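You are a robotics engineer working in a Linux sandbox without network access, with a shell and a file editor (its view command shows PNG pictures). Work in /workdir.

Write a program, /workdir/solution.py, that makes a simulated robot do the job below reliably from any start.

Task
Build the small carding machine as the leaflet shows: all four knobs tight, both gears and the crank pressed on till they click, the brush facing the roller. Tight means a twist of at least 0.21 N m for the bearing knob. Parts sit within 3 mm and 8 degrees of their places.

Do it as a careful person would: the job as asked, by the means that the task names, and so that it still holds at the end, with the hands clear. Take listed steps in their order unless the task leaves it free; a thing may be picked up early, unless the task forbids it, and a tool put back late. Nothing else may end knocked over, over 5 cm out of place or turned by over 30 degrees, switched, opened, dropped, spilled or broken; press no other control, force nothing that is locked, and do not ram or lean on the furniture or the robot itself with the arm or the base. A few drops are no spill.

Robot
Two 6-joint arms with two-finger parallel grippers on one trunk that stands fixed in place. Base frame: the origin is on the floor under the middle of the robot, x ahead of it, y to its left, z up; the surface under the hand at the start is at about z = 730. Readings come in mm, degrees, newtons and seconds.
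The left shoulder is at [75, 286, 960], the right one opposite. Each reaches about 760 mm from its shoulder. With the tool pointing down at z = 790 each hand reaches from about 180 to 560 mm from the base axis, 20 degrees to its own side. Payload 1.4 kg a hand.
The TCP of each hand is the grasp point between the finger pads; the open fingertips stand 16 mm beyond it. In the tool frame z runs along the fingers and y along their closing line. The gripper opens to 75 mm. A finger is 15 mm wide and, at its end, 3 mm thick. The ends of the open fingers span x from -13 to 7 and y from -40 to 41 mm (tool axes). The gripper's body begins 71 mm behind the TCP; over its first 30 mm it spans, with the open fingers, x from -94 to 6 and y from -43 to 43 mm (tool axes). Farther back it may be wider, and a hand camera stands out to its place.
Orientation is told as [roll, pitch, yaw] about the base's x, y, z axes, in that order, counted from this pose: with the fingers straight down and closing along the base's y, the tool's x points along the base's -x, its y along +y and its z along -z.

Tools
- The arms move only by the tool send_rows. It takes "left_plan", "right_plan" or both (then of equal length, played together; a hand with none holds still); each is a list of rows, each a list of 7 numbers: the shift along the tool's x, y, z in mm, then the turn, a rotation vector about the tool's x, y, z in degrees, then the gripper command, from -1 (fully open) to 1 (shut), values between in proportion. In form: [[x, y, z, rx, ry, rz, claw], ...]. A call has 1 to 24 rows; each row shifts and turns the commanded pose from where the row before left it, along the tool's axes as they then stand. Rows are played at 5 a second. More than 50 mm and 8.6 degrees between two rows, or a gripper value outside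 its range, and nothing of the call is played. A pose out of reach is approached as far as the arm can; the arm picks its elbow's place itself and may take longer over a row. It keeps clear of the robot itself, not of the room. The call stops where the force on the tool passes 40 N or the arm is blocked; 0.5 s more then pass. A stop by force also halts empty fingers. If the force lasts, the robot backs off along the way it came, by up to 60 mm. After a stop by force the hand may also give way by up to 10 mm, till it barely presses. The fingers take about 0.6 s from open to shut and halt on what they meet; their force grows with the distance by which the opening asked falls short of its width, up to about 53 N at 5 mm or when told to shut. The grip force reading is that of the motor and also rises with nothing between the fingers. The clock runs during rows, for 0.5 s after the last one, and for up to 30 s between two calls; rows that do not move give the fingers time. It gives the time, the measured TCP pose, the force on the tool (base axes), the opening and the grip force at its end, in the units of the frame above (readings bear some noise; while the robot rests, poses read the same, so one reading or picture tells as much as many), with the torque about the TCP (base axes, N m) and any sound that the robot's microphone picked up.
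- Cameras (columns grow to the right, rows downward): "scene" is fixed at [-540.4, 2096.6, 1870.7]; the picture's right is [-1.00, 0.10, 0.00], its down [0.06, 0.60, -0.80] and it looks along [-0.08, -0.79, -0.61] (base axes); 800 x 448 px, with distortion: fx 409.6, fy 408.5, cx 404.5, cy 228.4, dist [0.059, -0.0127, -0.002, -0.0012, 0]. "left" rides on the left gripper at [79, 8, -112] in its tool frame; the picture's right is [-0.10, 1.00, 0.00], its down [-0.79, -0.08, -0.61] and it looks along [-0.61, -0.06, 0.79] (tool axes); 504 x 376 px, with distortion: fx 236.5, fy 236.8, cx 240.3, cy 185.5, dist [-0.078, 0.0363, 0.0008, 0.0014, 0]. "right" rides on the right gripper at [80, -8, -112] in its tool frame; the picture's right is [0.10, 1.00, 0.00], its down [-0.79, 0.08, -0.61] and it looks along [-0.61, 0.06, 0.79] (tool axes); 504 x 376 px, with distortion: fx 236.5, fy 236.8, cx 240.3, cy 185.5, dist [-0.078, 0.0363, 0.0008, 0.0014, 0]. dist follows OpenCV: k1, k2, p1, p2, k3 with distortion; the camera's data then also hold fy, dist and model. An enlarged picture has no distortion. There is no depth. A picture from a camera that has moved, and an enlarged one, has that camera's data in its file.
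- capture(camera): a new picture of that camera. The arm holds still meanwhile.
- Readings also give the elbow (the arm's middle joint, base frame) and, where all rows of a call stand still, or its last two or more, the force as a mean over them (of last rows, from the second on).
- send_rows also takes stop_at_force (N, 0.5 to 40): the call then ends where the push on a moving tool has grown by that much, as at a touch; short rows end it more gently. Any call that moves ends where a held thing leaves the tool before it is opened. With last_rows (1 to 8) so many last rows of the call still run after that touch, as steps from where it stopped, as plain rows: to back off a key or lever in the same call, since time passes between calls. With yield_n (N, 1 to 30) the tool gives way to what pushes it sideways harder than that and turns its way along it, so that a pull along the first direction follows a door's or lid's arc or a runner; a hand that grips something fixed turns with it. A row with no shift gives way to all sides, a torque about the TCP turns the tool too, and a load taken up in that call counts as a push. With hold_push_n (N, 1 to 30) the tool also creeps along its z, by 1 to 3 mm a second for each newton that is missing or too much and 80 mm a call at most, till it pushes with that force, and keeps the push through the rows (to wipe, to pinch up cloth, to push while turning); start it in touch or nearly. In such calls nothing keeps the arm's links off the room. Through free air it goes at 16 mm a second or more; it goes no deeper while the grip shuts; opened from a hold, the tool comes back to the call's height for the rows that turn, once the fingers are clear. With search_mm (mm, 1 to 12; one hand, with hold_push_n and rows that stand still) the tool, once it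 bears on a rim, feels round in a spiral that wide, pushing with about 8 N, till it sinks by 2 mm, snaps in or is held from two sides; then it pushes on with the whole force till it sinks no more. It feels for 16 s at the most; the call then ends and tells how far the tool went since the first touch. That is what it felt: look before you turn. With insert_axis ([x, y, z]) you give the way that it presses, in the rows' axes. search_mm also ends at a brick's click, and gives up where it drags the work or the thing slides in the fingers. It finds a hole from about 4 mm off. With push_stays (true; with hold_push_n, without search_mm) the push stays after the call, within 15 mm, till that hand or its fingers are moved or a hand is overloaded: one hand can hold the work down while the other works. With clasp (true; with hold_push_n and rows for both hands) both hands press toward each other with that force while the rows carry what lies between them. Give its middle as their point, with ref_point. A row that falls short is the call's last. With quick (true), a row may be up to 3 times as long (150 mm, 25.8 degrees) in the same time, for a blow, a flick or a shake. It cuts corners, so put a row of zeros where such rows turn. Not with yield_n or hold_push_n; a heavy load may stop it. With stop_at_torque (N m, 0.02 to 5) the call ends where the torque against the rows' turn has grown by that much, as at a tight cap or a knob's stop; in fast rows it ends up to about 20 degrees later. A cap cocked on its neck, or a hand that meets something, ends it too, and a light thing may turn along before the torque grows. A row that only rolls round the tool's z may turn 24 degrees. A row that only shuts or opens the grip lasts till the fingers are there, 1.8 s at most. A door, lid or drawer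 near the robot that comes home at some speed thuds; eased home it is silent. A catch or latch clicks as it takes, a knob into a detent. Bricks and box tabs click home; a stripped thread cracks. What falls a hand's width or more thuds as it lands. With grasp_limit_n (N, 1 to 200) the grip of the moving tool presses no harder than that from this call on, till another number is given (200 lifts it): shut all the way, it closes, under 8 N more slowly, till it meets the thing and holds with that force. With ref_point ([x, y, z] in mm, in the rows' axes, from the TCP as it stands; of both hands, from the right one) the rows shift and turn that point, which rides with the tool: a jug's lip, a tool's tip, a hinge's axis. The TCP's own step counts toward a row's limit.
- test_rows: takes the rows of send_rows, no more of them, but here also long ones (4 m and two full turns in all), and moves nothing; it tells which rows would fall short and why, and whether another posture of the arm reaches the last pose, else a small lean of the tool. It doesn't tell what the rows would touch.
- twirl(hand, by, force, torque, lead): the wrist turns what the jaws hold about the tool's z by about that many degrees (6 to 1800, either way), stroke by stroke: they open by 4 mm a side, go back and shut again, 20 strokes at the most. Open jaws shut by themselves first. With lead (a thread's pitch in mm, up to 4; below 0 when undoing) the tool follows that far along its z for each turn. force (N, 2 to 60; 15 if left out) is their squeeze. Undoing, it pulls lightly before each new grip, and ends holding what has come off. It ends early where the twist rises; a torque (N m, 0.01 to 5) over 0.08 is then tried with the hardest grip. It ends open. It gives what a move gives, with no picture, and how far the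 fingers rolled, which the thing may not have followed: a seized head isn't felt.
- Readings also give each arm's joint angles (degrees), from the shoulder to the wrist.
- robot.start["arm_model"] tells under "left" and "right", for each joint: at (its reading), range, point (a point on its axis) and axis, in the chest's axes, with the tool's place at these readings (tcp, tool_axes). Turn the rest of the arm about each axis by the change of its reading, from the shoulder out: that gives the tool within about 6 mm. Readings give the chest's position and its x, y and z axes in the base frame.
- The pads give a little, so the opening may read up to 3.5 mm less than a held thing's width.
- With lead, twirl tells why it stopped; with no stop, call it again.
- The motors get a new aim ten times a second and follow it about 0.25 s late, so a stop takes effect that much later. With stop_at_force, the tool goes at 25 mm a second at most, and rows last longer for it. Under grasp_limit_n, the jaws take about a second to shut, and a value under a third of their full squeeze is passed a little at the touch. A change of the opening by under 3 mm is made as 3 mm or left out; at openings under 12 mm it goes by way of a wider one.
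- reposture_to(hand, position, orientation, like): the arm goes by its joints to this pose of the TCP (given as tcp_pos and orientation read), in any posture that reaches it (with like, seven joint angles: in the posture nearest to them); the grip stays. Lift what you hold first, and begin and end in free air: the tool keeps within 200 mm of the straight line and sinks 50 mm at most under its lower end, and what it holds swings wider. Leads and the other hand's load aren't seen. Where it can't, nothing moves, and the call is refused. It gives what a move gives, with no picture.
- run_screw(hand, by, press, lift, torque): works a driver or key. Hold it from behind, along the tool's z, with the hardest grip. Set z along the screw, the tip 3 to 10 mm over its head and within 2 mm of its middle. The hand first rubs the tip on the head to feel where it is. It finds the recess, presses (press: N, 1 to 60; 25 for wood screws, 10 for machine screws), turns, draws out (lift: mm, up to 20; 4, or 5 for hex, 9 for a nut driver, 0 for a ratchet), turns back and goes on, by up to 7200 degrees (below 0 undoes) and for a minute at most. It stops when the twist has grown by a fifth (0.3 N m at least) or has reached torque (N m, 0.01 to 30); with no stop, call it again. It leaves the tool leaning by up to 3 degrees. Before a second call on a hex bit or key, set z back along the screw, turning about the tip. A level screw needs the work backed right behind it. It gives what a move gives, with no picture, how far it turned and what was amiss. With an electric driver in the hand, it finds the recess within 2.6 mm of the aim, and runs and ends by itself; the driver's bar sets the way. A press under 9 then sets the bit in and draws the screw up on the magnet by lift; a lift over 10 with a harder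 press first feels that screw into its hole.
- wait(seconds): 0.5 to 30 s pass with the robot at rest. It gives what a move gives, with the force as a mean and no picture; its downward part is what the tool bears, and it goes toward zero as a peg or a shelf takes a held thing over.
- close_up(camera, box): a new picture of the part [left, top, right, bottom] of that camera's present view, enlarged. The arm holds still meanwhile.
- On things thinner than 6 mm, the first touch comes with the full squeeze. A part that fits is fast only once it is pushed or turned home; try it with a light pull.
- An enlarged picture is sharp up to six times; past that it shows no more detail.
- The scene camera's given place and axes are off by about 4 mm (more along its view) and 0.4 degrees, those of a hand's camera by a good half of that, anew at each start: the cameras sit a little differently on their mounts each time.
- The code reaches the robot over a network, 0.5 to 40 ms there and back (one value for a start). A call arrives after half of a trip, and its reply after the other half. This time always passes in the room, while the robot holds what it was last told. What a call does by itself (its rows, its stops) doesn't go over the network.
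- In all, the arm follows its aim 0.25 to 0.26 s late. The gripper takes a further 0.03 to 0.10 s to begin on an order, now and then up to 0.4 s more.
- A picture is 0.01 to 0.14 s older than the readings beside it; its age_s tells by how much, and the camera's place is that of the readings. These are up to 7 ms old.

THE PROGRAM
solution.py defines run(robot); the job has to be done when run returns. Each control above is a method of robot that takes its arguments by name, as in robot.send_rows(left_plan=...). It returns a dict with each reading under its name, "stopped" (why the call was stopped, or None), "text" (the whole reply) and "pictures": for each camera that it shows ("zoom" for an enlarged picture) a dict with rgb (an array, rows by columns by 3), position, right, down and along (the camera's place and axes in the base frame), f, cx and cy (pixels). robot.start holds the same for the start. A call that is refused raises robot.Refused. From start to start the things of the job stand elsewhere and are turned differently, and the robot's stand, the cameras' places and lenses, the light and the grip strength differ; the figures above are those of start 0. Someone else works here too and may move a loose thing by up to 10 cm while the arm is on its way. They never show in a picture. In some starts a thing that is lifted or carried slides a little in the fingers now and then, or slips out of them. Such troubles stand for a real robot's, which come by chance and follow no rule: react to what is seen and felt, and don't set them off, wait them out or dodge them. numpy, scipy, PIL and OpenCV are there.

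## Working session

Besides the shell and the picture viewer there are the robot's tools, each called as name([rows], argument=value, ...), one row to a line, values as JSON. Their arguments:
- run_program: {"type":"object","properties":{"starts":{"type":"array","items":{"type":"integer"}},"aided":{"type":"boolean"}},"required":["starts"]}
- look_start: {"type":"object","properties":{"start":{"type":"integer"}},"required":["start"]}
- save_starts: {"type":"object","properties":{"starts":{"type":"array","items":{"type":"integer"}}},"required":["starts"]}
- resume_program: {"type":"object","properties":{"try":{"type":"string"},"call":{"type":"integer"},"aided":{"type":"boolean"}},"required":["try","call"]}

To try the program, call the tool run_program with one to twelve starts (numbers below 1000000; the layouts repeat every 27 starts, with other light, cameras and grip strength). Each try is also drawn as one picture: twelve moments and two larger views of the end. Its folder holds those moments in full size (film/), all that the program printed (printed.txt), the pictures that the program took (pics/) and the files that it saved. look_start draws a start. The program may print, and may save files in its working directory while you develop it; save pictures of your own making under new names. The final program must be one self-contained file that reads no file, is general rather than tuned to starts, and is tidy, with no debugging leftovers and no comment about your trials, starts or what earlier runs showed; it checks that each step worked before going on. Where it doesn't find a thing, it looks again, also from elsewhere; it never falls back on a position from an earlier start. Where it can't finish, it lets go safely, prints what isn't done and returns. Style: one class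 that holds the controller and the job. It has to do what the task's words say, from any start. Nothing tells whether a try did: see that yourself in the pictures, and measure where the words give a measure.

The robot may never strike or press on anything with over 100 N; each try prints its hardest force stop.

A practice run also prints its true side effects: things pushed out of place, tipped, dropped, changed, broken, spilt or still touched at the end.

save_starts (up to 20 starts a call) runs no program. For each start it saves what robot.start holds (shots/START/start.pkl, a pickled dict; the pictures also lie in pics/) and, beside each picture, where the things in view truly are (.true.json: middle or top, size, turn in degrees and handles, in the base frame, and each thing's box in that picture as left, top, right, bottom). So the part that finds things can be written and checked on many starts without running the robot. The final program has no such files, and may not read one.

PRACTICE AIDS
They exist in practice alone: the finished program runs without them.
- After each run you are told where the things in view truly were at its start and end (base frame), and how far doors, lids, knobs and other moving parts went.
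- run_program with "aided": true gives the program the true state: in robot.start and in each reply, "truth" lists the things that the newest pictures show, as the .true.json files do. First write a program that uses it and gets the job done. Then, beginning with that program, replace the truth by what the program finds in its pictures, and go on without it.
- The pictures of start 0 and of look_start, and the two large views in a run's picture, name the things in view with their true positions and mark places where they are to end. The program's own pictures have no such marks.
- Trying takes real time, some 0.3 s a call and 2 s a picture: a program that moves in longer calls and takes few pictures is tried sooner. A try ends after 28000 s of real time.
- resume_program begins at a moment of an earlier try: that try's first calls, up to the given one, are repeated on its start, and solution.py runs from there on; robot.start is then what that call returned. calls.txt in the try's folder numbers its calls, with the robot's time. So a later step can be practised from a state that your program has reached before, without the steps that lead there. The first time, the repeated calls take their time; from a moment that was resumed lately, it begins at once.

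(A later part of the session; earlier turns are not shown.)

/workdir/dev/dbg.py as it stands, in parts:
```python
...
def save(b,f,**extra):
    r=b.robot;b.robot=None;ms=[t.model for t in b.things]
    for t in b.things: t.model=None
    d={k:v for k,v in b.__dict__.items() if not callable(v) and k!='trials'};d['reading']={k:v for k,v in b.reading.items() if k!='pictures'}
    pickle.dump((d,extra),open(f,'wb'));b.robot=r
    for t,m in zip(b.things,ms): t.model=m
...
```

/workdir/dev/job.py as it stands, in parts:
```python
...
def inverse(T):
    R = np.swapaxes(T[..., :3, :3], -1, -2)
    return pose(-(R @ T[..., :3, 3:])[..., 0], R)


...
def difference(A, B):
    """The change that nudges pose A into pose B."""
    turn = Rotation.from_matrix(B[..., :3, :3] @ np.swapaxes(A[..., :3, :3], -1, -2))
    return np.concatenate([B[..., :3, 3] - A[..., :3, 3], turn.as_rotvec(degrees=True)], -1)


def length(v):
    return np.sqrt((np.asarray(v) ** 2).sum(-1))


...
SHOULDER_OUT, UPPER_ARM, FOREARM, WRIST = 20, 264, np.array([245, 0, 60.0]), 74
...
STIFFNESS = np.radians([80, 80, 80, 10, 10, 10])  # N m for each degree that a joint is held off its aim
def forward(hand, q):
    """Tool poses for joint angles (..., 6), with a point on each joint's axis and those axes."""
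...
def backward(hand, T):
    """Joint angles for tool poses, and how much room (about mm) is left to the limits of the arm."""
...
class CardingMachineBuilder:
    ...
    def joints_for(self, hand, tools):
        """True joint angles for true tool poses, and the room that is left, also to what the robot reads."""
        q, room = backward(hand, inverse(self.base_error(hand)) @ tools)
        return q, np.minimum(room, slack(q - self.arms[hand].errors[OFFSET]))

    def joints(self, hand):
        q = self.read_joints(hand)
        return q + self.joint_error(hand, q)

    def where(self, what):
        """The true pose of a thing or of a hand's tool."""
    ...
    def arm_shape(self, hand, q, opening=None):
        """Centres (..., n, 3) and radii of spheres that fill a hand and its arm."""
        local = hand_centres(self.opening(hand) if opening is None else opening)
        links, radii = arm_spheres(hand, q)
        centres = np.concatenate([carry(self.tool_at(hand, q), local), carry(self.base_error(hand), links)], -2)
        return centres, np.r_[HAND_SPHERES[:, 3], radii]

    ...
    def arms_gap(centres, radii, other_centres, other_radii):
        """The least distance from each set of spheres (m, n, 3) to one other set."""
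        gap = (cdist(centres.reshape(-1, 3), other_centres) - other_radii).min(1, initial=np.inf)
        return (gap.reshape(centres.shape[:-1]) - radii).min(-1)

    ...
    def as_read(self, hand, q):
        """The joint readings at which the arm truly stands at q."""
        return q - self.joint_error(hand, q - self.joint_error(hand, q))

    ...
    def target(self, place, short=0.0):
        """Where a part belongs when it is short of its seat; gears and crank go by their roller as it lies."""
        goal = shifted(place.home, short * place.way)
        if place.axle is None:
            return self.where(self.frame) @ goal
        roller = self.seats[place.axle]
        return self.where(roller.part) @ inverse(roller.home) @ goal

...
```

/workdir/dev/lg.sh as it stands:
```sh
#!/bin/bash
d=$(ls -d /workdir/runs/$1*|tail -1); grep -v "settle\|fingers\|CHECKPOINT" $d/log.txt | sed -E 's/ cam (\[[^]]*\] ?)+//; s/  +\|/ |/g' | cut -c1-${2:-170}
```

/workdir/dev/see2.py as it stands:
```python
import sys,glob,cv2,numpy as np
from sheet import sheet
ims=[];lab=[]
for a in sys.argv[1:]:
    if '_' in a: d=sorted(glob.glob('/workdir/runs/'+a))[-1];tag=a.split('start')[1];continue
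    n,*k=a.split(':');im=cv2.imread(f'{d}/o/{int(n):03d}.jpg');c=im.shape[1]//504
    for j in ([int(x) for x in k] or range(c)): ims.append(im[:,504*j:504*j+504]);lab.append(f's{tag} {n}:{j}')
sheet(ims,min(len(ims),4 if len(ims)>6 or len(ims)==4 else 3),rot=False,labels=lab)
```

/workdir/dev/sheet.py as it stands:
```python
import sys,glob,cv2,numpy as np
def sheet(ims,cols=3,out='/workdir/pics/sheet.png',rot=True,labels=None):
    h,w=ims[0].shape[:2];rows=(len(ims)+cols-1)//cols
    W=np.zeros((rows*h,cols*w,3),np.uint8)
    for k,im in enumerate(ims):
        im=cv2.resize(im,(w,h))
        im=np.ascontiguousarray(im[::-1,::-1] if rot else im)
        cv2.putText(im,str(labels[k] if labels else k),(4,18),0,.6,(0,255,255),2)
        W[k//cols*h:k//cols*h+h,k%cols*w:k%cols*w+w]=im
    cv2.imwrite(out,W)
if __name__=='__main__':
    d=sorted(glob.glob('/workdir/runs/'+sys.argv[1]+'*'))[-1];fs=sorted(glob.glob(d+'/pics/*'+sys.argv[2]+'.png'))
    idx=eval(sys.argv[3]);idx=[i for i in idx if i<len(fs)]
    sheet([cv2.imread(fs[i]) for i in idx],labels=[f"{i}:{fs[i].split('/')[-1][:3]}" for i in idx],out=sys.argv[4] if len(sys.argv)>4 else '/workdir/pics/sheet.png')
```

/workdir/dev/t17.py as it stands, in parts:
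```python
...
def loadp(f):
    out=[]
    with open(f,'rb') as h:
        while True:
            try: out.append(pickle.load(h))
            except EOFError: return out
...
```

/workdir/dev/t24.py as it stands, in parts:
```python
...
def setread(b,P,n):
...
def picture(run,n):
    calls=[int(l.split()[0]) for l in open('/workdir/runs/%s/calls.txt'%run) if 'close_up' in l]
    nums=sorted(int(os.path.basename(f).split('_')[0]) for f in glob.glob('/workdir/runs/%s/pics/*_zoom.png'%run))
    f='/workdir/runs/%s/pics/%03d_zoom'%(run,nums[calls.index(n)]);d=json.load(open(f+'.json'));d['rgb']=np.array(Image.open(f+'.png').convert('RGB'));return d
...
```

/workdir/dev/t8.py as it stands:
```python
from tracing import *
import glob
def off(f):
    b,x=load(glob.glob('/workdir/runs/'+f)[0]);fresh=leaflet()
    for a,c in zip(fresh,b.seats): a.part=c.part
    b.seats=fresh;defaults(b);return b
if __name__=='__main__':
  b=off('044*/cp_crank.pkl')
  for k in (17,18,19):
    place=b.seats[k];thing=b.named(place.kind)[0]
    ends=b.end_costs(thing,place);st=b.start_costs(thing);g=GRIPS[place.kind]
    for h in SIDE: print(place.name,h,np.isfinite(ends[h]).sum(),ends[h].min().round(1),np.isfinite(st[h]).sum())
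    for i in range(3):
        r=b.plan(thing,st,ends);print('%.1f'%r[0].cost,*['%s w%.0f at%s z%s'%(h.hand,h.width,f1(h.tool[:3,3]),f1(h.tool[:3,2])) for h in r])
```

View /workdir/pics/sheet.png

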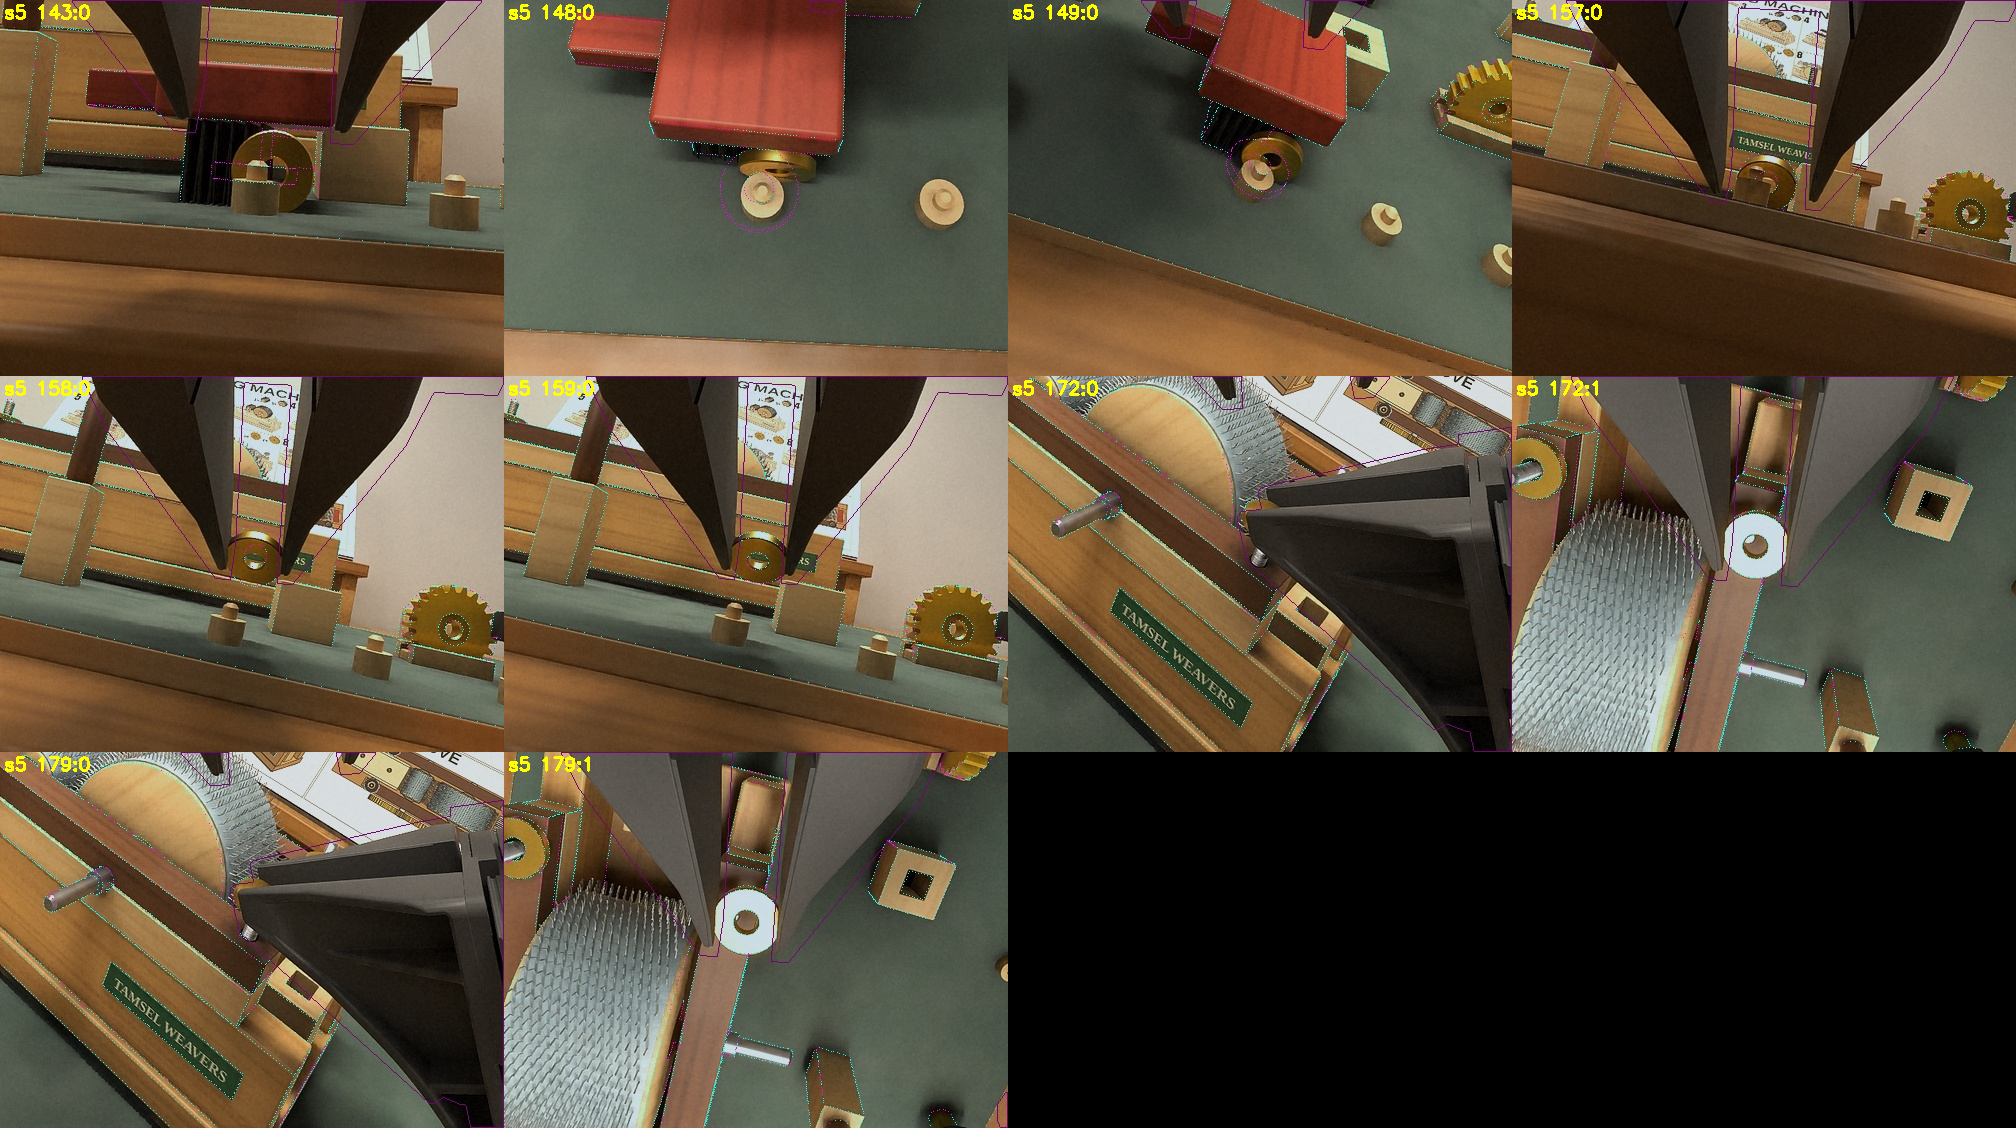

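```bash
cd /workdir/dev; export PYTHONPATH=/workdir/dev:$PYTHONPATH; python3 - <<'EOT'
from t17 import *
for p in loadp('/workdir/runs/055_start5/plays.pkl'):
    if (846<=p['n']<=864 or 882<=p['n']<=896 or 909<=p['n']<=921) and p['hand']=='right': print(p['n'],p['pose'][:3,3].round(1),'lag',difference(p['pose'],p['aims'][-1]).round(1),'q',p['q'].round(1),'sag',p['sag'].round(1),p['F'],p['stack'][2:4])
EOT
cd ..; awk '$1>=841 && $1<=895' runs/055_start5/log.txt | grep settle | cut -c1-120
```

```text
846 [524.2 -54.9 874.8] lag [-1.9  6.2 -2.   0.6  0.6  1.6] q [ 9.8 67.4 49.2 67.2 34.  87.7] sag [ 0.6  2.4 -3.5  2.7 -0.3 -1.1] [-7.0, 0.4, 1.0] ['glide', 'settle']
847 [521.8 -54.5 869.9] lag [-1.   6.  -1.1  0.7  0.7  1.8] q [ 9.9 67.3 50.6 66.2 34.  87.7] sag [ 0.6  2.8 -4.   3.5 -0.3 -1.6] [1.1, -0.1, -0.4] ['glide', 'settle']
848 [520.9 -53.4 869.5] lag [ -3.    4.3 -10.   -0.7   1.6   1.8] q [ 9.9 67.9 50.4 66.2 32.8 87. ] sag [ 0.6  3.8 -4.   4.  -0.4 -2.1] [0.8, -0.7, 1.7] ['glide', 'settle']
849 [520.6 -53.6 869.1] lag [ -3.2   3.4 -14.1  -1.7   1.5   1.8] q [ 9.9 68.1 50.1 66.6 32.7 86.8] sag [ 0.6  4.  -4.   4.   0.5 -2. ] [-4.6, -0.4, 3.0] ['glide', 'settle']
850 [521.  -53.9 869. ] lag [ -3.7   2.7 -16.7  -2.3   1.4   1.8] q [ 9.9 68.3 49.5 67.1 33.  86.9] sag [ 0.6  4.  -4.   4.   1.5 -1.9] [-5.0, 0.6, 3.1] ['glide', 'settle']
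851 [521.3 -53.7 869.3] lag [ -4.    1.8 -18.9  -2.8   1.2   2. ] q [ 9.9 68.2 49.7 66.9 33.1 87.3] sag [ 0.6  4.  -4.   4.   2.2 -1.7] [1.5, -0.7, 2.3] ['glide', 'settle']
852 [521.2 -54.1 868.9] lag [ -4.1   1.3 -20.2  -3.3   1.2   2. ] q [ 9.9 68.2 49.6 67.1 33.2 87.1] sag [ 0.6  4.  -4.   4.   2.8 -1.8] [0.6, 1.2, 2.0] ['glide', 'settle']
853 [521.1 -54.1 868.5] lag [ -4.1   0.7 -21.2  -3.5   1.2   2. ] q [ 9.9 68.2 49.6 67.1 33.5 87. ] sag [ 0.6  4.  -4.   4.   3.3 -1.8] [-3.1, -0.7, 3.2] ['glide', 'settle']
854 [521.9 -54.6 867.8] lag [ -5.    0.7 -31.4  -4.    1.5   1.7] q [ 9.8 68.5 49.1 67.3 33.4 86.5] sag [ 0.6  4.  -4.   4.   3.6 -1.7] [-1.5, -0.7, 6.0] ['glide', 'engage']
855 [521.1 -54.1 868.5] lag [ -4.    0.2 -25.1  -4.    1.5   1.9] q [ 9.9 68.  50.1 66.6 33.5 87. ] sag [ 0.6  4.  -4.   4.   3.6 -1.7] [-6.4, 0.5, 3.9] ['stir', 'stir']
856 [521.9 -54.6 867.7] lag [ -5.    0.7 -31.3  -3.9   1.4   1.9] q [ 9.8 68.4 49.3 67.1 33.5 86.8] sag [ 0.6  4.  -4.   4.   3.6 -1.7] [-2.1, -0.1, 4.4] ['glide', 'engage']
857 [521.4 -53.7 867.9] lag [ -4.3  -0.3 -24.5  -4.    1.4   2. ] q [ 9.9 68.2 49.8 66.7 33.4 87.1] sag [ 0.6  4.  -4.   4.   3.6 -1.7] [-5.0, -1.3, 3.7] ['stir', 'stir']
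858 [521.9 -54.2 867.7] lag [ -4.9   0.2 -31.3  -4.    1.5   2. ] q [ 9.8 68.1 49.9 66.5 33.4 87.1] sag [ 0.6  4.  -4.   4.   3.6 -1.7] [0.3, -1.1, 6.2] ['glide', 'engage']
861 [522.  -56.1 869.5] lag [ -4.3   1.1 -14.4  -2.7   0.9   1.8] q [ 9.8 68.6 48.1 68.9 34.2 86.9] sag [ 0.6  4.  -4.   4.   3.6 -1.7] [-1.3, -0.5, 1.0] ['glide', 'engage']
862 [522.1 -55.6 869.1] lag [ -4.5   0.7 -17.7  -2.6   1.    1.8] q [ 9.8 68.6 48.1 68.7 34.2 86.9] sag [ 0.6  4.  -4.   4.   3.6 -1.7] [1.7, 0.7, 3.5] ['glide', 'settle']
863 [521.1 -54.8 868.6] lag [ -6.3  -0.6 -23.4  -3.2   1.9   1.8] q [ 9.9 68.7 48.  68.9 34.6 86.7] sag [ 0.6  4.  -4.   4.   3.6 -1.7] [-4.5, 0.2, 4.7] ['settle', 'engage']
882 [525.2 -61.8 882.8] lag [-0.7  7.2 -2.9  0.8  0.9  1.9] q [ 9.  64.1 53.7 64.2 34.3 88.9] sag [0. 0. 0. 0. 0. 0.] [6.1, -0.5, -0.9] ['glide', 'settle']
883 [522.3 -56.9 875.9] lag [-2.   6.7 -3.2  0.9  1.   1.7] q [ 9.6 67.2 49.6 68.  33.9 87.3] sag [ 0.5  3.1 -4.   3.8 -0.4 -1.6] [7.1, 0.3, -0.7] ['glide', 'settle']
884 [519.8 -56.5 870. ] lag [-1.3  6.8 -1.9  1.   0.6  1.7] q [ 9.7 68.3 49.  68.8 33.7 86.8] sag [ 0.6  3.7 -4.   4.  -0.6 -2. ] [-0.5, 0.2, 0.2] ['glide', 'settle']
885 [519.8 -56.6 870.2] lag [-1.5  7.3 -2.1  1.   0.4  1.7] q [ 9.7 68.3 49.  68.8 33.7 86.8] sag [ 0.7  3.7 -4.   4.  -0.6 -2. ] [-1.0, -0.7, 0.8] ['glide', 'settle']
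886 [519.6 -55.2 870.4] lag [-1.3  6.3 -1.2  1.   0.4  1.7] q [ 9.8 68.2 49.  68.7 33.7 86.9] sag [ 0.7  3.6 -4.   4.  -0.6 -2. ] [-1.0, 0.7, 1.1] ['glide', 'settle']
887 [520.  -55.3 870.6] lag [-1.2  5.9 -0.1  0.8  0.7  1.7] q [ 9.8 67.9 49.7 67.8 33.5 86.9] sag [ 0.7  3.4 -4.   4.  -0.6 -2. ] [5.8, -0.7, -0.4] ['glide', 'settle']
888 [520.  -55.9 870.1] lag [-1.5  6.  -1.8  0.6  1.   1.7] q [ 9.7 67.7 50.1 67.4 33.5 86.9] sag [ 0.6  3.6 -4.   4.  -0.5 -2.2] [1.1, 0.7, 0.3] ['glide', 'settle']
891 [519.8 -56.2 869.5] lag [-1.7  6.1 -6.9  0.6  1.2  1.7] q [ 9.6 68.  50.1 67.5 33.  86.6] sag [ 0.6  3.9 -4.   4.  -0.3 -2.1] [-3.4, 0.3, 1.1] ['glide', 'settle']
892 [519.8 -55.2 869.2] lag [ -2.    5.2 -10.3  -0.2   1.    1.7] q [ 9.7 68.7 49.4 67.9 32.1 86.5] sag [ 0.7  4.  -4.   4.  -0.3 -2.1] [-6.8, -0.3, 3.0] ['glide', 'settle']
893 [520.6 -55.3 869.6] lag [ -2.7   4.7 -14.5  -1.    1.    1.7] q [ 9.6 68.8 49.2 67.9 32.  86.4] sag [ 0.7  4.  -4.   3.9  0.3 -1.9] [0.3, -0.1, 1.8] ['glide', 'settle']
894 [520.5 -55.  869.5] lag [ -2.6   3.9 -16.4  -1.7   1.1   1.9] q [ 9.6 68.6 49.6 67.5 32.  86.6] sag [ 0.7  4.  -4.   3.9  1.  -1.8] [0.4, -0.4, 2.6] ['glide', 'settle']
895 [519.3 -54.6 869.9] lag [ -4.8   4.7 -12.1  -1.1   1.7   1.8] q [ 9.6 68.4 51.  66.4 30.5 86.5] sag [ 0.6  3.9 -4.   4.  -0.3 -2.1] [6.0, -0.2, 1.1] ['settle', 'engage']
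909 [525.5 -60.8 882. ] lag [-0.6  6.4 -2.6  0.5  0.7  1.5] q [ 9.  65.5 52.  65.5 33.1 88.3] sag [0. 0. 0. 0. 0. 0.] [-4.8, 0.0, 0.0] ['glide', 'settle']
910 [525.6 -55.8 878. ] lag [-2.   5.8 -2.2  0.5  1.   1.7] q [ 9.6 67.4 49.2 67.1 32.9 87.6] sag [ 0.5  2.5 -3.9  3.  -0.2 -1.2] [0.3, 0.2, 0.6] ['glide', 'settle']
913 [524.8 -55.9 874.3] lag [-1.2  6.2 -1.2  0.3  0.8  1.9] q [ 9.6 67.3 50.1 66.2 33.  87.8] sag [ 0.5  2.5 -3.9  3.  -0.2 -1.2] [1.2, -0.8, -0.4] ['glide', 'settle']
914 [521.7 -55.1 869.1] lag [-3.   5.6 -7.4 -0.3  1.3  1.9] q [ 9.7 68.4 49.6 67.1 32.7 86.9] sag [ 0.6  3.6 -4.   4.  -0.  -1.9] [-4.5, 0.4, 1.2] ['glide', 'settle']
915 [522.2 -55.  869.1] lag [ -4.6   5.3 -14.   -0.8   1.4   2. ] q [ 9.7 68.9 48.7 67.8 32.6 86.9] sag [ 0.7  4.  -4.   4.   0.4 -2. ] [-1.3, -0.1, 3.2] ['glide', 'settle']
916 [522.2 -54.9 869.2] lag [ -4.9   5.2 -15.4  -1.1   1.3   2.1] q [ 9.7 68.8 48.7 67.8 32.7 86.9] sag [ 0.8  4.  -4.   4.   0.9 -2. ] [-2.5, -1.2, 2.0] ['glide', 'settle']
917 [522.  -54.7 868.8] lag [ -5.    4.9 -16.   -1.5   1.2   2.2] q [ 9.7 68.9 48.7 67.8 32.6 86.8] sag [ 0.8  4.  -4.   4.   1.2 -2.1] [-6.4, -1.4, 3.0] ['glide', 'settle']
918 [522.4 -54.7 869.5] lag [ -5.7   4.6 -17.9  -2.    1.5   2. ] q [ 9.8 69.  48.2 68.1 32.7 86.4] sag [ 0.8  4.  -4.   4.   1.7 -2.2] [7.8, -2.7, 2.2] ['glide', 'settle']
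919 [522.1 -54.6 868.7] lag [ -5.1   4.3 -18.3  -2.4   1.3   1.9] q [ 9.8 69.3 47.8 68.5 32.8 86.4] sag [ 0.8  4.  -4.   3.9  2.1 -1.8] [-7.6, -0.2, 2.7] ['glide', 'settle']
920 [522.5 -54.8 868.8] lag [ -4.3   4.4 -19.2  -2.6   1.2   2.1] q [ 9.7 68.7 49.  67.3 32.8 87.1] sag [ 0.8  4.  -4.   3.5  2.4 -1.4] [-6.0, -0.4, 3.6] ['glide', 'settle']
921 [522.9 -54.3 855.3] lag [ -6.3   3.4 -16.8  -2.1   2.2   2.1] q [ 9.9 69.4 50.1 64.8 33.7 87.3] sag [ 0.9  4.  -4.   4.   2.7 -1.6] [-2.5, -0.5, 1.9] ['glide', 'engage']
 843  1128   settle right 2 miss [-0.6 -0.1 0.2]
 853  1134   settle right 8 miss [-3.3 0.1 -2.0]
 888  1199   settle right 7 miss [-4.7 -0.9 -7.8]
```

```bash
cd /workdir/dev; export PYTHONPATH=/workdir/dev:$PYTHONPATH; grep "CHECKPOINT t" ../runs/055_start5/log.txt; python3 - <<'EOT'
from t24 import *
b=off('055_start5/cp_t5.pkl');P=loadp('/workdir/runs/055_start5/plays.pkl')
place=[p for p in b.seats if p.name=='near right washer'][0];thing=b.arms['right'].load
print('errors',b.arms['right'].errors.reshape(6,6).round(2))
goal=b.target(place,place.entry+8)@inverse(thing.local)
for n in (882,883,884,888):
    p=[p for p in P if p['n']==n][0];setread(b,P,n)
    here=b.where('right');w,r=b.joints_for('right',np.array([goal,here]))[0]
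    print(n,'miss',difference(goal,here).round(1),'\n wanted',w.round(1),'reached',r.round(1),'joints',b.joints('right').round(1),'\n as_read(w)',b.as_read('right',w).round(1),'aim',backward('right',p['aims'][-1])[0].round(1),'read',p['q'],'ik(read pose)',backward('right',p['pose'])[0].round(1),'sag',p['sag'].round(1))
EOT
```

```text
 732   949   CHECKPOINT t1
 799  1062    CHECKPOINT t2
 863  1151   CHECKPOINT t3
 870  1165    CHECKPOINT t4
 895  1204   CHECKPOINT t5Traceback (most recent call last):
  File "<stdin>", line 4, in <module>
ValueError: cannot reshape array of size 33 into shape (6,6)
```

```bash
cd /workdir/dev; export PYTHONPATH=/workdir/dev:$PYTHONPATH; python3 - <<'EOT'
from t24 import *
b=off('055_start5/cp_t5.pkl');P=loadp('/workdir/runs/055_start5/plays.pkl')
place=[p for p in b.seats if p.name=='near right washer'][0];thing=b.arms['right'].load
print('errors',b.arms['right'].errors.round(2))
goal=b.target(place,place.entry+8)@inverse(thing.local)
for n in (882,883,884,888):
    p=[p for p in P if p['n']==n][0];setread(b,P,n)
    here=b.where('right');w,r=b.joints_for('right',np.array([goal,here]))[0]
    print(n,'miss',difference(goal,here).round(1),'\n wanted',w.round(1),'reached',r.round(1),'joints',b.joints('right').round(1),'\n as_read(w)',b.as_read('right',w).round(1),'aim',backward('right',p['aims'][-1])[0].round(1),'read',p['q'],'ik(read pose)',backward('right',p['pose'])[0].round(1),'sag',p['sag'].round(1))
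EOT
```

```text
errors [ 1.27 -0.1   0.26 -1.3   1.75 -0.95  0.   -0.01 -0.01 -0.22  0.15  0.01  8.29  1.5   0.14 -0.07 -0.74  0.81  3.18  0.64  2.21 -0.23 -0.07  0.16 -0.03  0.01  0.   -0.04
 -0.09 -0.02  0.11 -0.05 -0.78]
882 miss [ 1.1 -6.6  6.  -1.3 -1.2 -1.9] 
 wanted [10.9 68.8 48.  67.4 35.  85.7] reached [10.3 64.4 54.4 62.6 36.4 88.1] joints [10.2 64.5 54.2 62.9 36.4 87.9] 
 as_read(w) [ 9.6 68.4 47.5 68.8 32.9 86.7] aim [ 9.8 68.  47.4 69.1 33.4 86.8] read [ 9.  64.1 53.7 64.2 34.3 88.9] ik(read pose) [ 9.  64.  53.9 63.9 34.3 89.1] sag [0. 0. 0. 0. 0. 0.]
883 miss [-2.3 -1.8 -1.  -1.2  0.3 -0.3] 
 wanted [10.9 68.8 48.  67.4 35.  85.7] reached [10.9 67.7 49.9 66.8 36.  86.3] joints [10.8 67.6 50.1 66.7 36.  86.4] 
 as_read(w) [ 9.6 68.4 47.5 68.7 32.9 86.7] aim [10.3 71.1 43.4 72.9 32.9 85.2] read [ 9.6 67.2 49.6 68.  33.9 87.3] ik(read pose) [ 9.6 67.3 49.4 68.1 33.9 87.3] sag [ 0.5  3.1 -4.   3.8 -0.4 -1.6]
884 miss [-4.9 -1.5 -7.  -1.1  1.3 -0.1] 
 wanted [10.9 68.8 48.  67.4 35.  85.7] reached [10.9 68.5 49.8 67.2 35.8 86. ] joints [10.9 68.7 49.5 67.4 35.8 85.9] 
 as_read(w) [ 9.6 68.4 47.5 68.7 32.8 86.7] aim [10.4 71.7 43.4 73.  32.8 84.9] read [ 9.7 68.3 49.  68.8 33.7 86.8] ik(read pose) [ 9.7 68.1 49.4 68.5 33.7 87. ] sag [ 0.6  3.7 -4.   4.  -0.6 -2. ]
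888 miss [-4.6 -0.9 -6.9 -0.8  0.6  0.1] 
 wanted [10.9 68.8 48.  67.4 35.  85.7] reached [11.  68.2 50.4 66.2 35.7 85.9] joints [10.9 68.1 50.6 66.1 35.6 86. ] 
 as_read(w) [ 9.6 68.4 47.5 68.7 32.8 86.7] aim [10.4 71.6 43.4 73.  32.9 84.7] read [ 9.7 67.7 50.1 67.4 33.5 86.9] ik(read pose) [ 9.7 67.8 50.  67.6 33.5 86.8] sag [ 0.6  3.6 -4.   4.  -0.5 -2.2]
```

```bash
cd /workdir/dev; export PYTHONPATH=/workdir/dev:$PYTHONPATH; python3 - <<'EOT'
from t17 import *
R=[]
for f in sorted(glob.glob('/workdir/runs/05[4-5]*/plays.pkl')):
  for p in loadp(f):
    if p['ok'] and ('settle' in p['stack'][:4] or 'go_to' in p['stack'][:4]) and 'bear' not in p['stack']:
        qa=backward(p['hand'],p['aims'][-1])[0]
        R.append([qa[2],p['q'][2]-qa[2],p['q'][1]-qa[1],p['q'][3]-qa[3],qa[4],np.abs(p['sag']).max(),length(difference(p['pose'],p['aims'][-1])[:3]),np.sign(qa[2]-p['q0'][2]), 'settle' in p['stack'][:4]])
R=np.array(R)
for lo,hi in zip([20,35,40,43,46,49,52,56,60,70,90],[35,40,43,46,49,52,56,60,70,90,160]):
    m=(R[:,0]>=lo)&(R[:,0]<hi)
    if m.any(): print(lo,hi,m.sum(),'elbow lag pct',np.percentile(R[m,1],[5,25,50,75,95]).round(1),'sh',np.median(R[m,2]).round(1),'wr',np.median(R[m,3]).round(1),'sat %.2f'%(R[m,5]>3.9).mean(),'lag mm',np.percentile(R[m,6],[50,90]).round(1))
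m=R[:,0]<50
for lo,hi in ((20,40),(40,60),(60,90),(90,130)):
    k=m&(R[:,4]>=lo)&(R[:,4]<hi)
    if k.any(): print('q5',lo,hi,k.sum(),np.percentile(R[k,1],[5,25,50,75,95]).round(1))
print(np.degrees(np.arctan2(FOREARM[2],FOREARM[0])),UPPER_ARM,FOREARM,STIFFNESS)
EOT
```

```text
20 35 41 elbow lag pct [-0.6  1.7  3.3  5.7  7.2] sh -1.6 wr -1.8 sat 0.29 lag mm [ 4.8 10.3]
35 40 196 elbow lag pct [-1.6  0.2  3.7  5.1  6.1] sh -2.1 wr -2.0 sat 0.48 lag mm [7.3 9.4]
40 43 102 elbow lag pct [-2.1 -0.2  0.5  1.7  3.1] sh -0.1 wr -0.1 sat 0.03 lag mm [3.7 7.9]
43 46 165 elbow lag pct [-2.4 -0.7  0.9  4.5  6.2] sh -0.5 wr -0.5 sat 0.25 lag mm [ 5.1 15.6]
46 49 170 elbow lag pct [-1.8 -0.6  0.4  1.4  4.7] sh -0.3 wr -0.1 sat 0.01 lag mm [4.  8.7]
49 52 212 elbow lag pct [-2.3 -0.9 -0.   0.9  2.1] sh 0.0 wr 0.0 sat 0.00 lag mm [3.9 9.5]
52 56 270 elbow lag pct [-1.9 -0.5  0.3  0.9  1.8] sh -0.1 wr -0.1 sat 0.00 lag mm [3.3 6.4]
56 60 239 elbow lag pct [-1.8 -0.6  0.2  1.1  2. ] sh -0.1 wr -0.0 sat 0.00 lag mm [3.2 7.5]
60 70 734 elbow lag pct [-1.  -0.2  0.2  0.7  1.8] sh -0.1 wr 0.0 sat 0.00 lag mm [3.1 8.7]
70 90 1606 elbow lag pct [-1.  -0.3  0.2  0.7  1.4] sh -0.1 wr 0.1 sat 0.00 lag mm [3.2 8.1]
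90 160 3046 elbow lag pct [-1.1 -0.3 -0.   0.3  0.9] sh -0.0 wr 0.1 sat 0.00 lag mm [2.7 5.4]
q5 20 40 98 [-1.2  1.2  4.7  5.5  6.5]
q5 40 60 323 [-1.6 -0.1  1.1  4.7  6. ]
q5 60 90 163 [-1.8 -0.5  0.2  1.6  2.7]
q5 90 130 115 [-1.6  0.2  1.2  2.2  3.1]
13.76078511179124 264 [245.   0.  60.] [1.4  1.4  1.4  0.17 0.17 0.17]
```

```bash
cd /workdir; awk '$1>=1150 && $1<=1216' runs/055_start33/log.txt | grep -v "fingers\|CHECK\|real" | sed -E 's/ cam (\[[^]]*\] ?)+//' | cut -c1-170; grep -B4 -A1 "STOP" runs/055_start49/log.txt | grep -v "torque" | grep -A1 -B3 "reach" | cut -c1-260 | head -12
```

```text
1151  1746   settle left 3 miss [0.8 -0.0 0.1]
1154  1747   look#200 lr| frame 0.88/252  | small gear 0.71/70 [-0.2 -0.0 -0.2 0.1 -0.2 -0.1]
1154  1747   offset short [17.8] entry 24 aside [0.4]
1156  1754  stir 1.2 [-0.6 0.5 -0.3 -0.2 0.4 -0.3] -> [2.9 0.4 -0.0 -0.4 0.0 0.2]
1156  1754  > release small gear frame
1158  1756  > review small gear small gear
1160  1756   look#201 lr| frame 0.87/260  | small gear 0.71/70 [0.0 0.0 0.0 0.0 0.0 0.0]
1160  1756  offset short [8.3] entry 24 aside [0.3]
1160  1756  > press small gear small gear
1166  1767   look#202 r| frame 0.48/42  | small gear 0.83/34 [-0.0 0.0 -0.0 0.0 -0.1 0.1]
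1170  1774   look#203 l| frame 0.91/184  | small gear 0.75/38 [0.0 0.0 -0.0 0.0 -0.0 0.0]
1173  1778   settle right 3 miss [0.3 0.5 2.4]
1177  1781   settle left 4 miss [1.0 0.1 -0.4]
1178  1782   bear right 25.0 z [0.0 0.7 -0.7] effort [0.0 9.4 6.0 10.6 12.2 0.1] F [1.3 1.7 24.1] [-5.5 -3.0 -10.4 -1.4 1.4 -0.1]
1180  1786   bear left 27.0 z [1.0 0.1 -0.2] effort [-4.5 -1.9 -4.8 -12.6 0.7 -0.0] F [-0.5 0.5 0.8] [1.2 -0.9 4.0 -0.1 -0.0 -0.1]
1182  1790   bear right 25.0 z [0.0 0.7 -0.7] effort [0.0 9.4 6.1 10.8 12.6 0.0] F [0.5 2.0 25.6] [-5.7 -4.4 -10.8 -1.6 1.7 -0.1]
1184  1794   bear left 33.0 z [1.0 0.1 -0.2] effort [-5.5 -2.3 -5.9 -15.6 0.7 -0.1] F [-1.9 2.0 2.4] [1.2 -0.5 2.4 -0.3 -0.2 0.2]
1187  1798   TROUBLE the small gear does not click
1187  1798  > recover
1191  1808   > find_frame
1193  1810    look#204 l| frame 0.77/198  | small gear 0.51/33 [0.5 0.3 0.2 -0.0 0.2 -0.5]
1195  1814    look#205 r| frame 0.36/295  | small gear 0.80/36 [0.0 0.0 0.0 0.0 0.0 0.0]
1195  1814    frame at [0.1 0.2 0.1 -0.1 -0.1 -0.0]
1195  1814  offset short [7.8] entry 24 aside [0.1]
1195  1814  > press small gear small gear
1200  1829   look#206 r| frame 0.48/45  | small gear 0.15/31 [0.0 -0.0 -0.0 0.0 -0.0 0.0]
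1204  1836   look#207 l| frame 0.89/182  | small gear 0.45/39 [-0.0 -0.0 0.1 0.0 0.1 0.0]
1207  1839   settle right 3 miss [-0.6 0.4 1.0]
1210  1841   settle left 3 miss [0.2 -0.5 -0.0]
1211  1843   bear right 25.0 z [0.0 0.7 -0.7] effort [-0.0 9.4 6.0 10.8 12.0 0.3] F [-0.1 2.6 24.7] [-5.7 -2.6 -10.3 -1.1 1.3 0.2]
1213       ODD send_rows {'heard': 'snap'}
1213  1847   bear left 27.0 z [1.0 0.1 -0.2] effort [-4.5 -1.9 -4.7 -12.3 0.2 -0.2] F [0.9 -1.3 1.5] [1.0 -0.8 -0.9 0.3 0.1 0.0]
1216  1851 > mount crank
1216  1851  offset short [65.7] entry 13 aside [235.0]
1216  1851  plan crank 13.7 right at[-1.0 -6.1 37.1] z[0.0 0.8 -0.6] left at[-8.4 0.0 -10.0] z[0.6 0.0 0.8]
1216  1851  > grasp crank
 385   479  plan washer 2.8 left at[-1.1 6.4 13.3] z[0.1 -0.5 -0.9]
 385   479  > grasp washer
 386   483   fingers left 32 -> 31.5
 387   490   STOP left  F [-0.4 1.1 0.1] [0.9 0.6 -0.5] ["left hand out of reach, approached as far as the arm can: row 24 (row 24: the arm would meet the robot's body; short by 13.0 mm and 2.0 degrees)"] q [47.9 3.0 128.5 52.3 68.4 -35.1]
 390   495   STOP left  F [-0.3 -0.6 0.5] [0.1 1.7 -0.4] ["left hand out of reach, approached as far as the arm can: row 1 (row 1: the arm would meet the robot's body; short by 16.0 mm and 3.0 degrees)"] q [48.1 3.0 128.5 52.1 68.6 -35.0]
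 390   495   TROUBLE the left arm was stopped on its way
```

```bash
cd /workdir/dev; export PYTHONPATH=/workdir/dev:$PYTHONPATH; python3 - <<'EOT'
from t24 import *
P=loadp('/workdir/runs/055_start29/plays.pkl')
for p in P:
    if 799<=p['n']<=805: print(p['n'],p['hand'],'from',forward(p['hand'],p['q0'])[0][:3,3].round(1),'to',p['pose'][:3,3].round(1),'aims',p['aims'][:,:3,3].round(0).tolist()[:6])
b=off('055_start29/cp_t1.pkl');setread(b,P,800)
L,R=b.where('left'),b.where('right');print('right in left',(inverse(L)@R).round(2))
print('gap',b.arms_gap(b.arm_shape('left',b.joints('left'))[0][None],b.arm_shape('left',b.joints('left'))[1],*b.arm_shape('right',b.joints('right'))))
setread(b,P,798);L,R=b.where('left'),b.where('right');print('right in left',(inverse(L)@R).round(2))
print('gap',b.arms_gap(b.arm_shape('left',b.joints('left'))[0][None],b.arm_shape('left',b.joints('left'))[1],*b.arm_shape('right',b.joints('right'))))
from PIL import Image
ims=[picture('055_start29',n)['rgb'][::-1,::-1] for n in (795,796,802,803)]
Image.fromarray(np.vstack([np.hstack(ims[:2]),np.hstack(ims[2:])])).resize((1512,1128)).save('/workdir/pics/ho.png')
EOT
```

```text
799 left from [278.8 -17.9 992.2] to [279.1 -17.3 992. ] aims [[283.0, -17.0, 992.0]]
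800 right from [285.7 -37.6 977.9] to [283.3 -39.4 973.3] aims [[285.0, -34.0, 980.0]]
801 right from [283.5 -39.5 973.8] to [273.6 -61.2 990. ] aims [[285.0, -34.0, 980.0], [282.0, -40.0, 982.0], [279.0, -45.0, 985.0], [276.0, -51.0, 987.0], [273.0, -56.0, 990.0], [270.0, -62.0, 992.0]]
804 left from [ 272.3  -34.  1007. ] to [ 261.6  -16.3 1032.3] aims [[283.0, -17.0, 992.0], [278.0, -13.0, 1001.0], [274.0, -8.0, 1010.0], [270.0, -4.0, 1019.0], [266.0, 1.0, 1028.0]]
805 left from [ 261.7  -16.4 1032.4] to [ 349.1   10.8 1083.2] aims [[266.0, 1.0, 1028.0], [276.0, 1.0, 1034.0], [295.0, 3.0, 1046.0], [314.0, 5.0, 1058.0], [334.0, 9.0, 1070.0], [354.0, 13.0, 1082.0]]
right in left [[  0.35  -0.56   0.75  -6.2 ]
 [ -0.54   0.53   0.65 -13.15]
 [ -0.76  -0.63  -0.12  17.51]
 [  0.     0.     0.     1.  ]]
gap [0.77]
right in left [[  0.36  -0.58   0.73 -10.19]
 [ -0.56   0.5    0.66  -9.48]
 [ -0.75  -0.65  -0.14  11.92]
 [  0.     0.     0.     1.  ]]
gap [-0.78]
```

View /workdir/pics/ho.png

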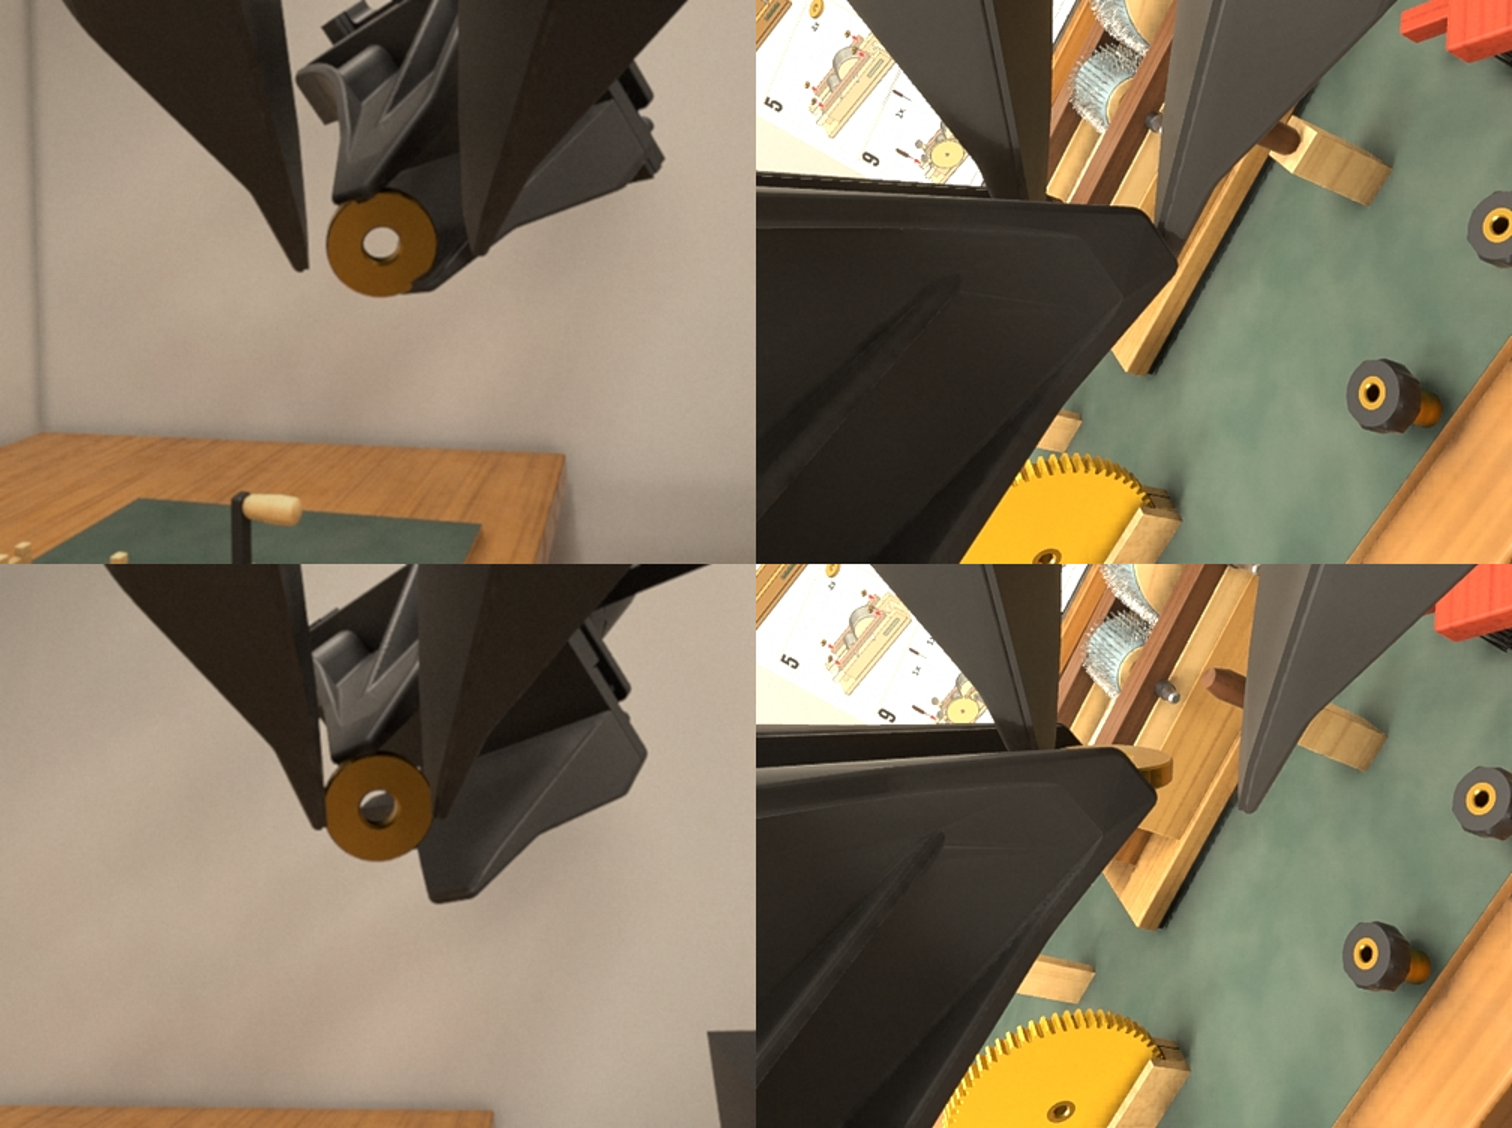

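```bash
cd /workdir; dev/lg.sh 055_start5 170 | grep -n "brush" | head -24 | cut -c1-170; dev/lg.sh 055_start5 170 | sed -n '/mount feed chute/,/mount far block/p' | grep ">\|TROU\|frame at\|stud" | cut -c1-130
```

```text
12:  20    24  find brush True 0.82 [540.9 -60.8 758.1] up [1.0 0.1 -0.0]
40:  43    89  > relocate brush
41:  43    89   > inspect brush
42:  47    96    look#15 l| frame 0.88/130 | brush 0.81/173 [-0.2 0.4 0.1 -0.1 0.3 -0.3]
43:  49    99    look#16 l| frame 0.78/80 | brush 0.75/189 [0.0 0.0 0.3 0.1 -0.4 0.0]
44:  49    99    find brush True 0.77 [540.7 -60.4 758.4] up [1.0 0.1 -0.0]
45:  49    99   > grasp brush
46:  54   107    look#17 l| frame 0.89/171 | brush 0.63/115 [-0.4 0.1 0.6 -0.9 0.3 -0.9]
47:  57   110    look#18 l| frame 0.87/121 | brush 0.51/123 [0.2 -0.0 -0.3 0.0 0.1 -0.3]
48:  61   113    look#19 l| frame 0.87/155 | brush 0.60/91 [1.7 0.4 -2.4 -0.0 1.2 -0.3]
49:  61   113   > put_down brush
50:  65   121    look#20 l| frame 0.92/19 | brush 0.72/93 [1.5 -0.3 -2.7 -1.3 1.2 -0.6]
51:  68   125    > release brush bench
391: 744   978  > relocate brush
392: 744   978   > inspect brush
393: 747   989    look#150 l| frame 0.00/0 | brush 0.76/192 [0.0 -0.0 0.0 0.0 -0.0 0.0]
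394: 749   993    look#151 l| frame 0.88/54 | brush 0.69/170 [-0.0 -0.0 -0.0 0.0 0.0 0.0]
395: 749   993    find brush True 0.72 [443.4 -103.3 758.6] up [-0.1 -1.0 -0.0]
396: 749   993   > grasp brush
397: 755  1005    look#152 r| frame 0.90/73 | brush 0.74/118 [0.2 0.4 -0.6 0.7 0.8 -0.1]
398: 758  1007    look#153 r| frame 0.84/59 | brush 0.65/98 [0.1 0.2 -0.1 -0.3 0.4 -0.2]
399: 763  1013    look#154 r| frame 0.92/89 | brush 0.85/90 [-0.2 0.2 -0.3 0.4 0.4 -1.1]
400: 763  1013   > put_down brush
401: 767  1019    look#155 r| frame 0.99/57 | brush 0.82/87 [0.1 -0.2 0.1 0.4 0.4 0.2]
  20    24 > mount feed chute
  20    24  > relocate chute
  20    24   > inspect chute
  24    59   > grasp chute
  35    74   > put_down chute
  41    86    > release chute bench
  43    89  > relocate brush
  43    89   > inspect brush
  49    99   > grasp brush
  61   113   > put_down brush
  68   125    > release brush bench
  70   128  > relocate knob
  70   128   > inspect knob
  74   134   > grasp knob
  93   155   > put_down knob
  99   163    > release knob bench
 101   166  > drag
 101   166   stud [-40.0 -108.0 0.0] way [-37.4 -4.9 -0.0] left at [-50.4 -108.0 94.0] z [0.9 0.0 -0.5] y [0.0 1.0 0.0]
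 119   189  > find_frame
 124   196   frame at [-17.4 -2.7 -0.0 -0.0 -0.1 -5.7]
 124   196  > drag
 124   196   stud [-40.0 108.0 0.0] way [-76.1 -5.9 -0.1] right at [-49.8 104.4 94.0] z [0.8 0.3 -0.5] y [-0.3 0.9 0.0]
 140   220  > find_frame
 146   232   frame at [-56.9 2.2 -0.0 -0.0 -0.2 9.9]
 146   232  > drag
 146   232   stud [-40.0 108.0 0.0] way [-6.7 -1.5 -0.0] right at [-51.8 108.0 90.1] z [1.0 0.0 -0.2] y [0.0 1.0 0.0]
 159   252  > find_frame
 164   262   frame at [-58.2 2.2 0.1 0.0 -0.2 10.5]
 164   262  > drag
 164   262   stud [-40.0 -108.0 0.0] way [9.6 2.1 0.0] left at [-50.4 -108.0 94.0] z [0.9 0.0 -0.5] y [0.0 1.0 0.0]
 179   282  > find_frame
 184   288   frame at [-53.5 2.1 0.1 -0.0 -0.2 12.0]
 184   288  > inspect chute
 188   298  > grasp chute
 200   314  > engage chute feed chute
 220   333  > release chute frame
 222   335  > review chute feed chute
 224   335 > mount far block
```

```bash
cd /workdir; python3 dev/see2.py 055_start5 19 20 21 24 25 26 29 30; dev/lg.sh 055_start5 170 | sed -n 50,75p | cut -c1-140
```

```text
  65   121    look#20 l| frame 0.92/19 | brush 0.72/93 [1.5 -0.3 -2.7 -1.3 1.2 -0.6]
  68   125    > release brush bench
  70   128  > relocate knob
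  70   128   > inspect knob
  72   130    look#21 r| frame 0.89/283 | knob 0.82/82 [-0.2 0.2 0.2 -0.2 0.1 0.0]
  74   134    look#22 r| frame 0.89/235 | knob 0.78/87 [0.1 -0.1 -0.0 -0.3 0.0 -2.9]
  74   134    find knob True 0.80 [545.9 -198.2 755.8] up [0.0 0.0 1.0]
  74   134   > grasp knob
  82   147    look#23 r| frame 0.90/129 | knob 0.84/90 [-0.4 -0.4 0.3 0.0 0.3 -0.1]
  84   148    look#24 r| frame 0.83/93 | knob 0.76/99 [0.1 -0.2 -0.0 -0.1 -0.3 0.1]
  93   155    look#25 r| frame 0.91/95 | knob 0.87/82 [0.3 0.0 -0.5 -0.0 0.3 0.0]
  93   155   > put_down knob
  97   160    look#26 r| frame 0.89/112 | knob 0.88/76 [0.1 0.1 -0.4 -0.1 -0.3 0.1]
  99   163    > release knob bench
 101   166  > drag
 101   166   stud [-40.0 -108.0 0.0] way [-37.4 -4.9 -0.0] left at [-50.4 -108.0 94.0] z [0.9 0.0 -0.5] y [0.0 1.0 0.0]
 107   176   look#27 l| bench 0.86/58 [-0.0 -0.2 -0.1 -0.0 -0.0 0.0] | frame 0.92/275 
 109   177   look#28 l| bench 0.88/59 [-0.0 -0.0 0.0 0.0 0.0 -0.0] | frame 0.91/270 
 113   182   drawn; left [-7.1 -2.4 0.4 0.2 0.3 -0.1] effort [1.8 0.3 0.8 3.5 -2.9 0.2] F [6.0 2.2 0.9]
 114   183   drawn; left [-6.1 -1.8 0.5 0.3 0.3 -0.1] effort [2.4 0.4 1.0 4.2 -4.2 0.4] F [10.0 -0.1 0.0]
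 115   184   drawn; left [-5.0 -1.2 0.7 0.3 0.3 -0.1] effort [3.0 0.5 1.1 4.9 -5.2 0.5] F [10.4 2.1 -0.1]
 116   185   drawn; left [-4.2 -1.1 0.7 0.2 0.3 -0.2] effort [3.4 0.5 1.2 5.6 -5.9 0.6] F [10.7 4.5 -0.1]
 119   189  > find_frame
 122   193   look#29 l| bench 0.89/55 [-0.0 0.0 -0.1 -0.0 -0.0 0.0] | frame 0.95/413 
 124   196   look#30 r| bench 0.90/138 [-0.0 -0.1 0.1 -0.0 0.0 -0.0] | frame 0.94/449 
 124   196   frame at [-17.4 -2.7 -0.0 -0.0 -0.1 -5.7]
```

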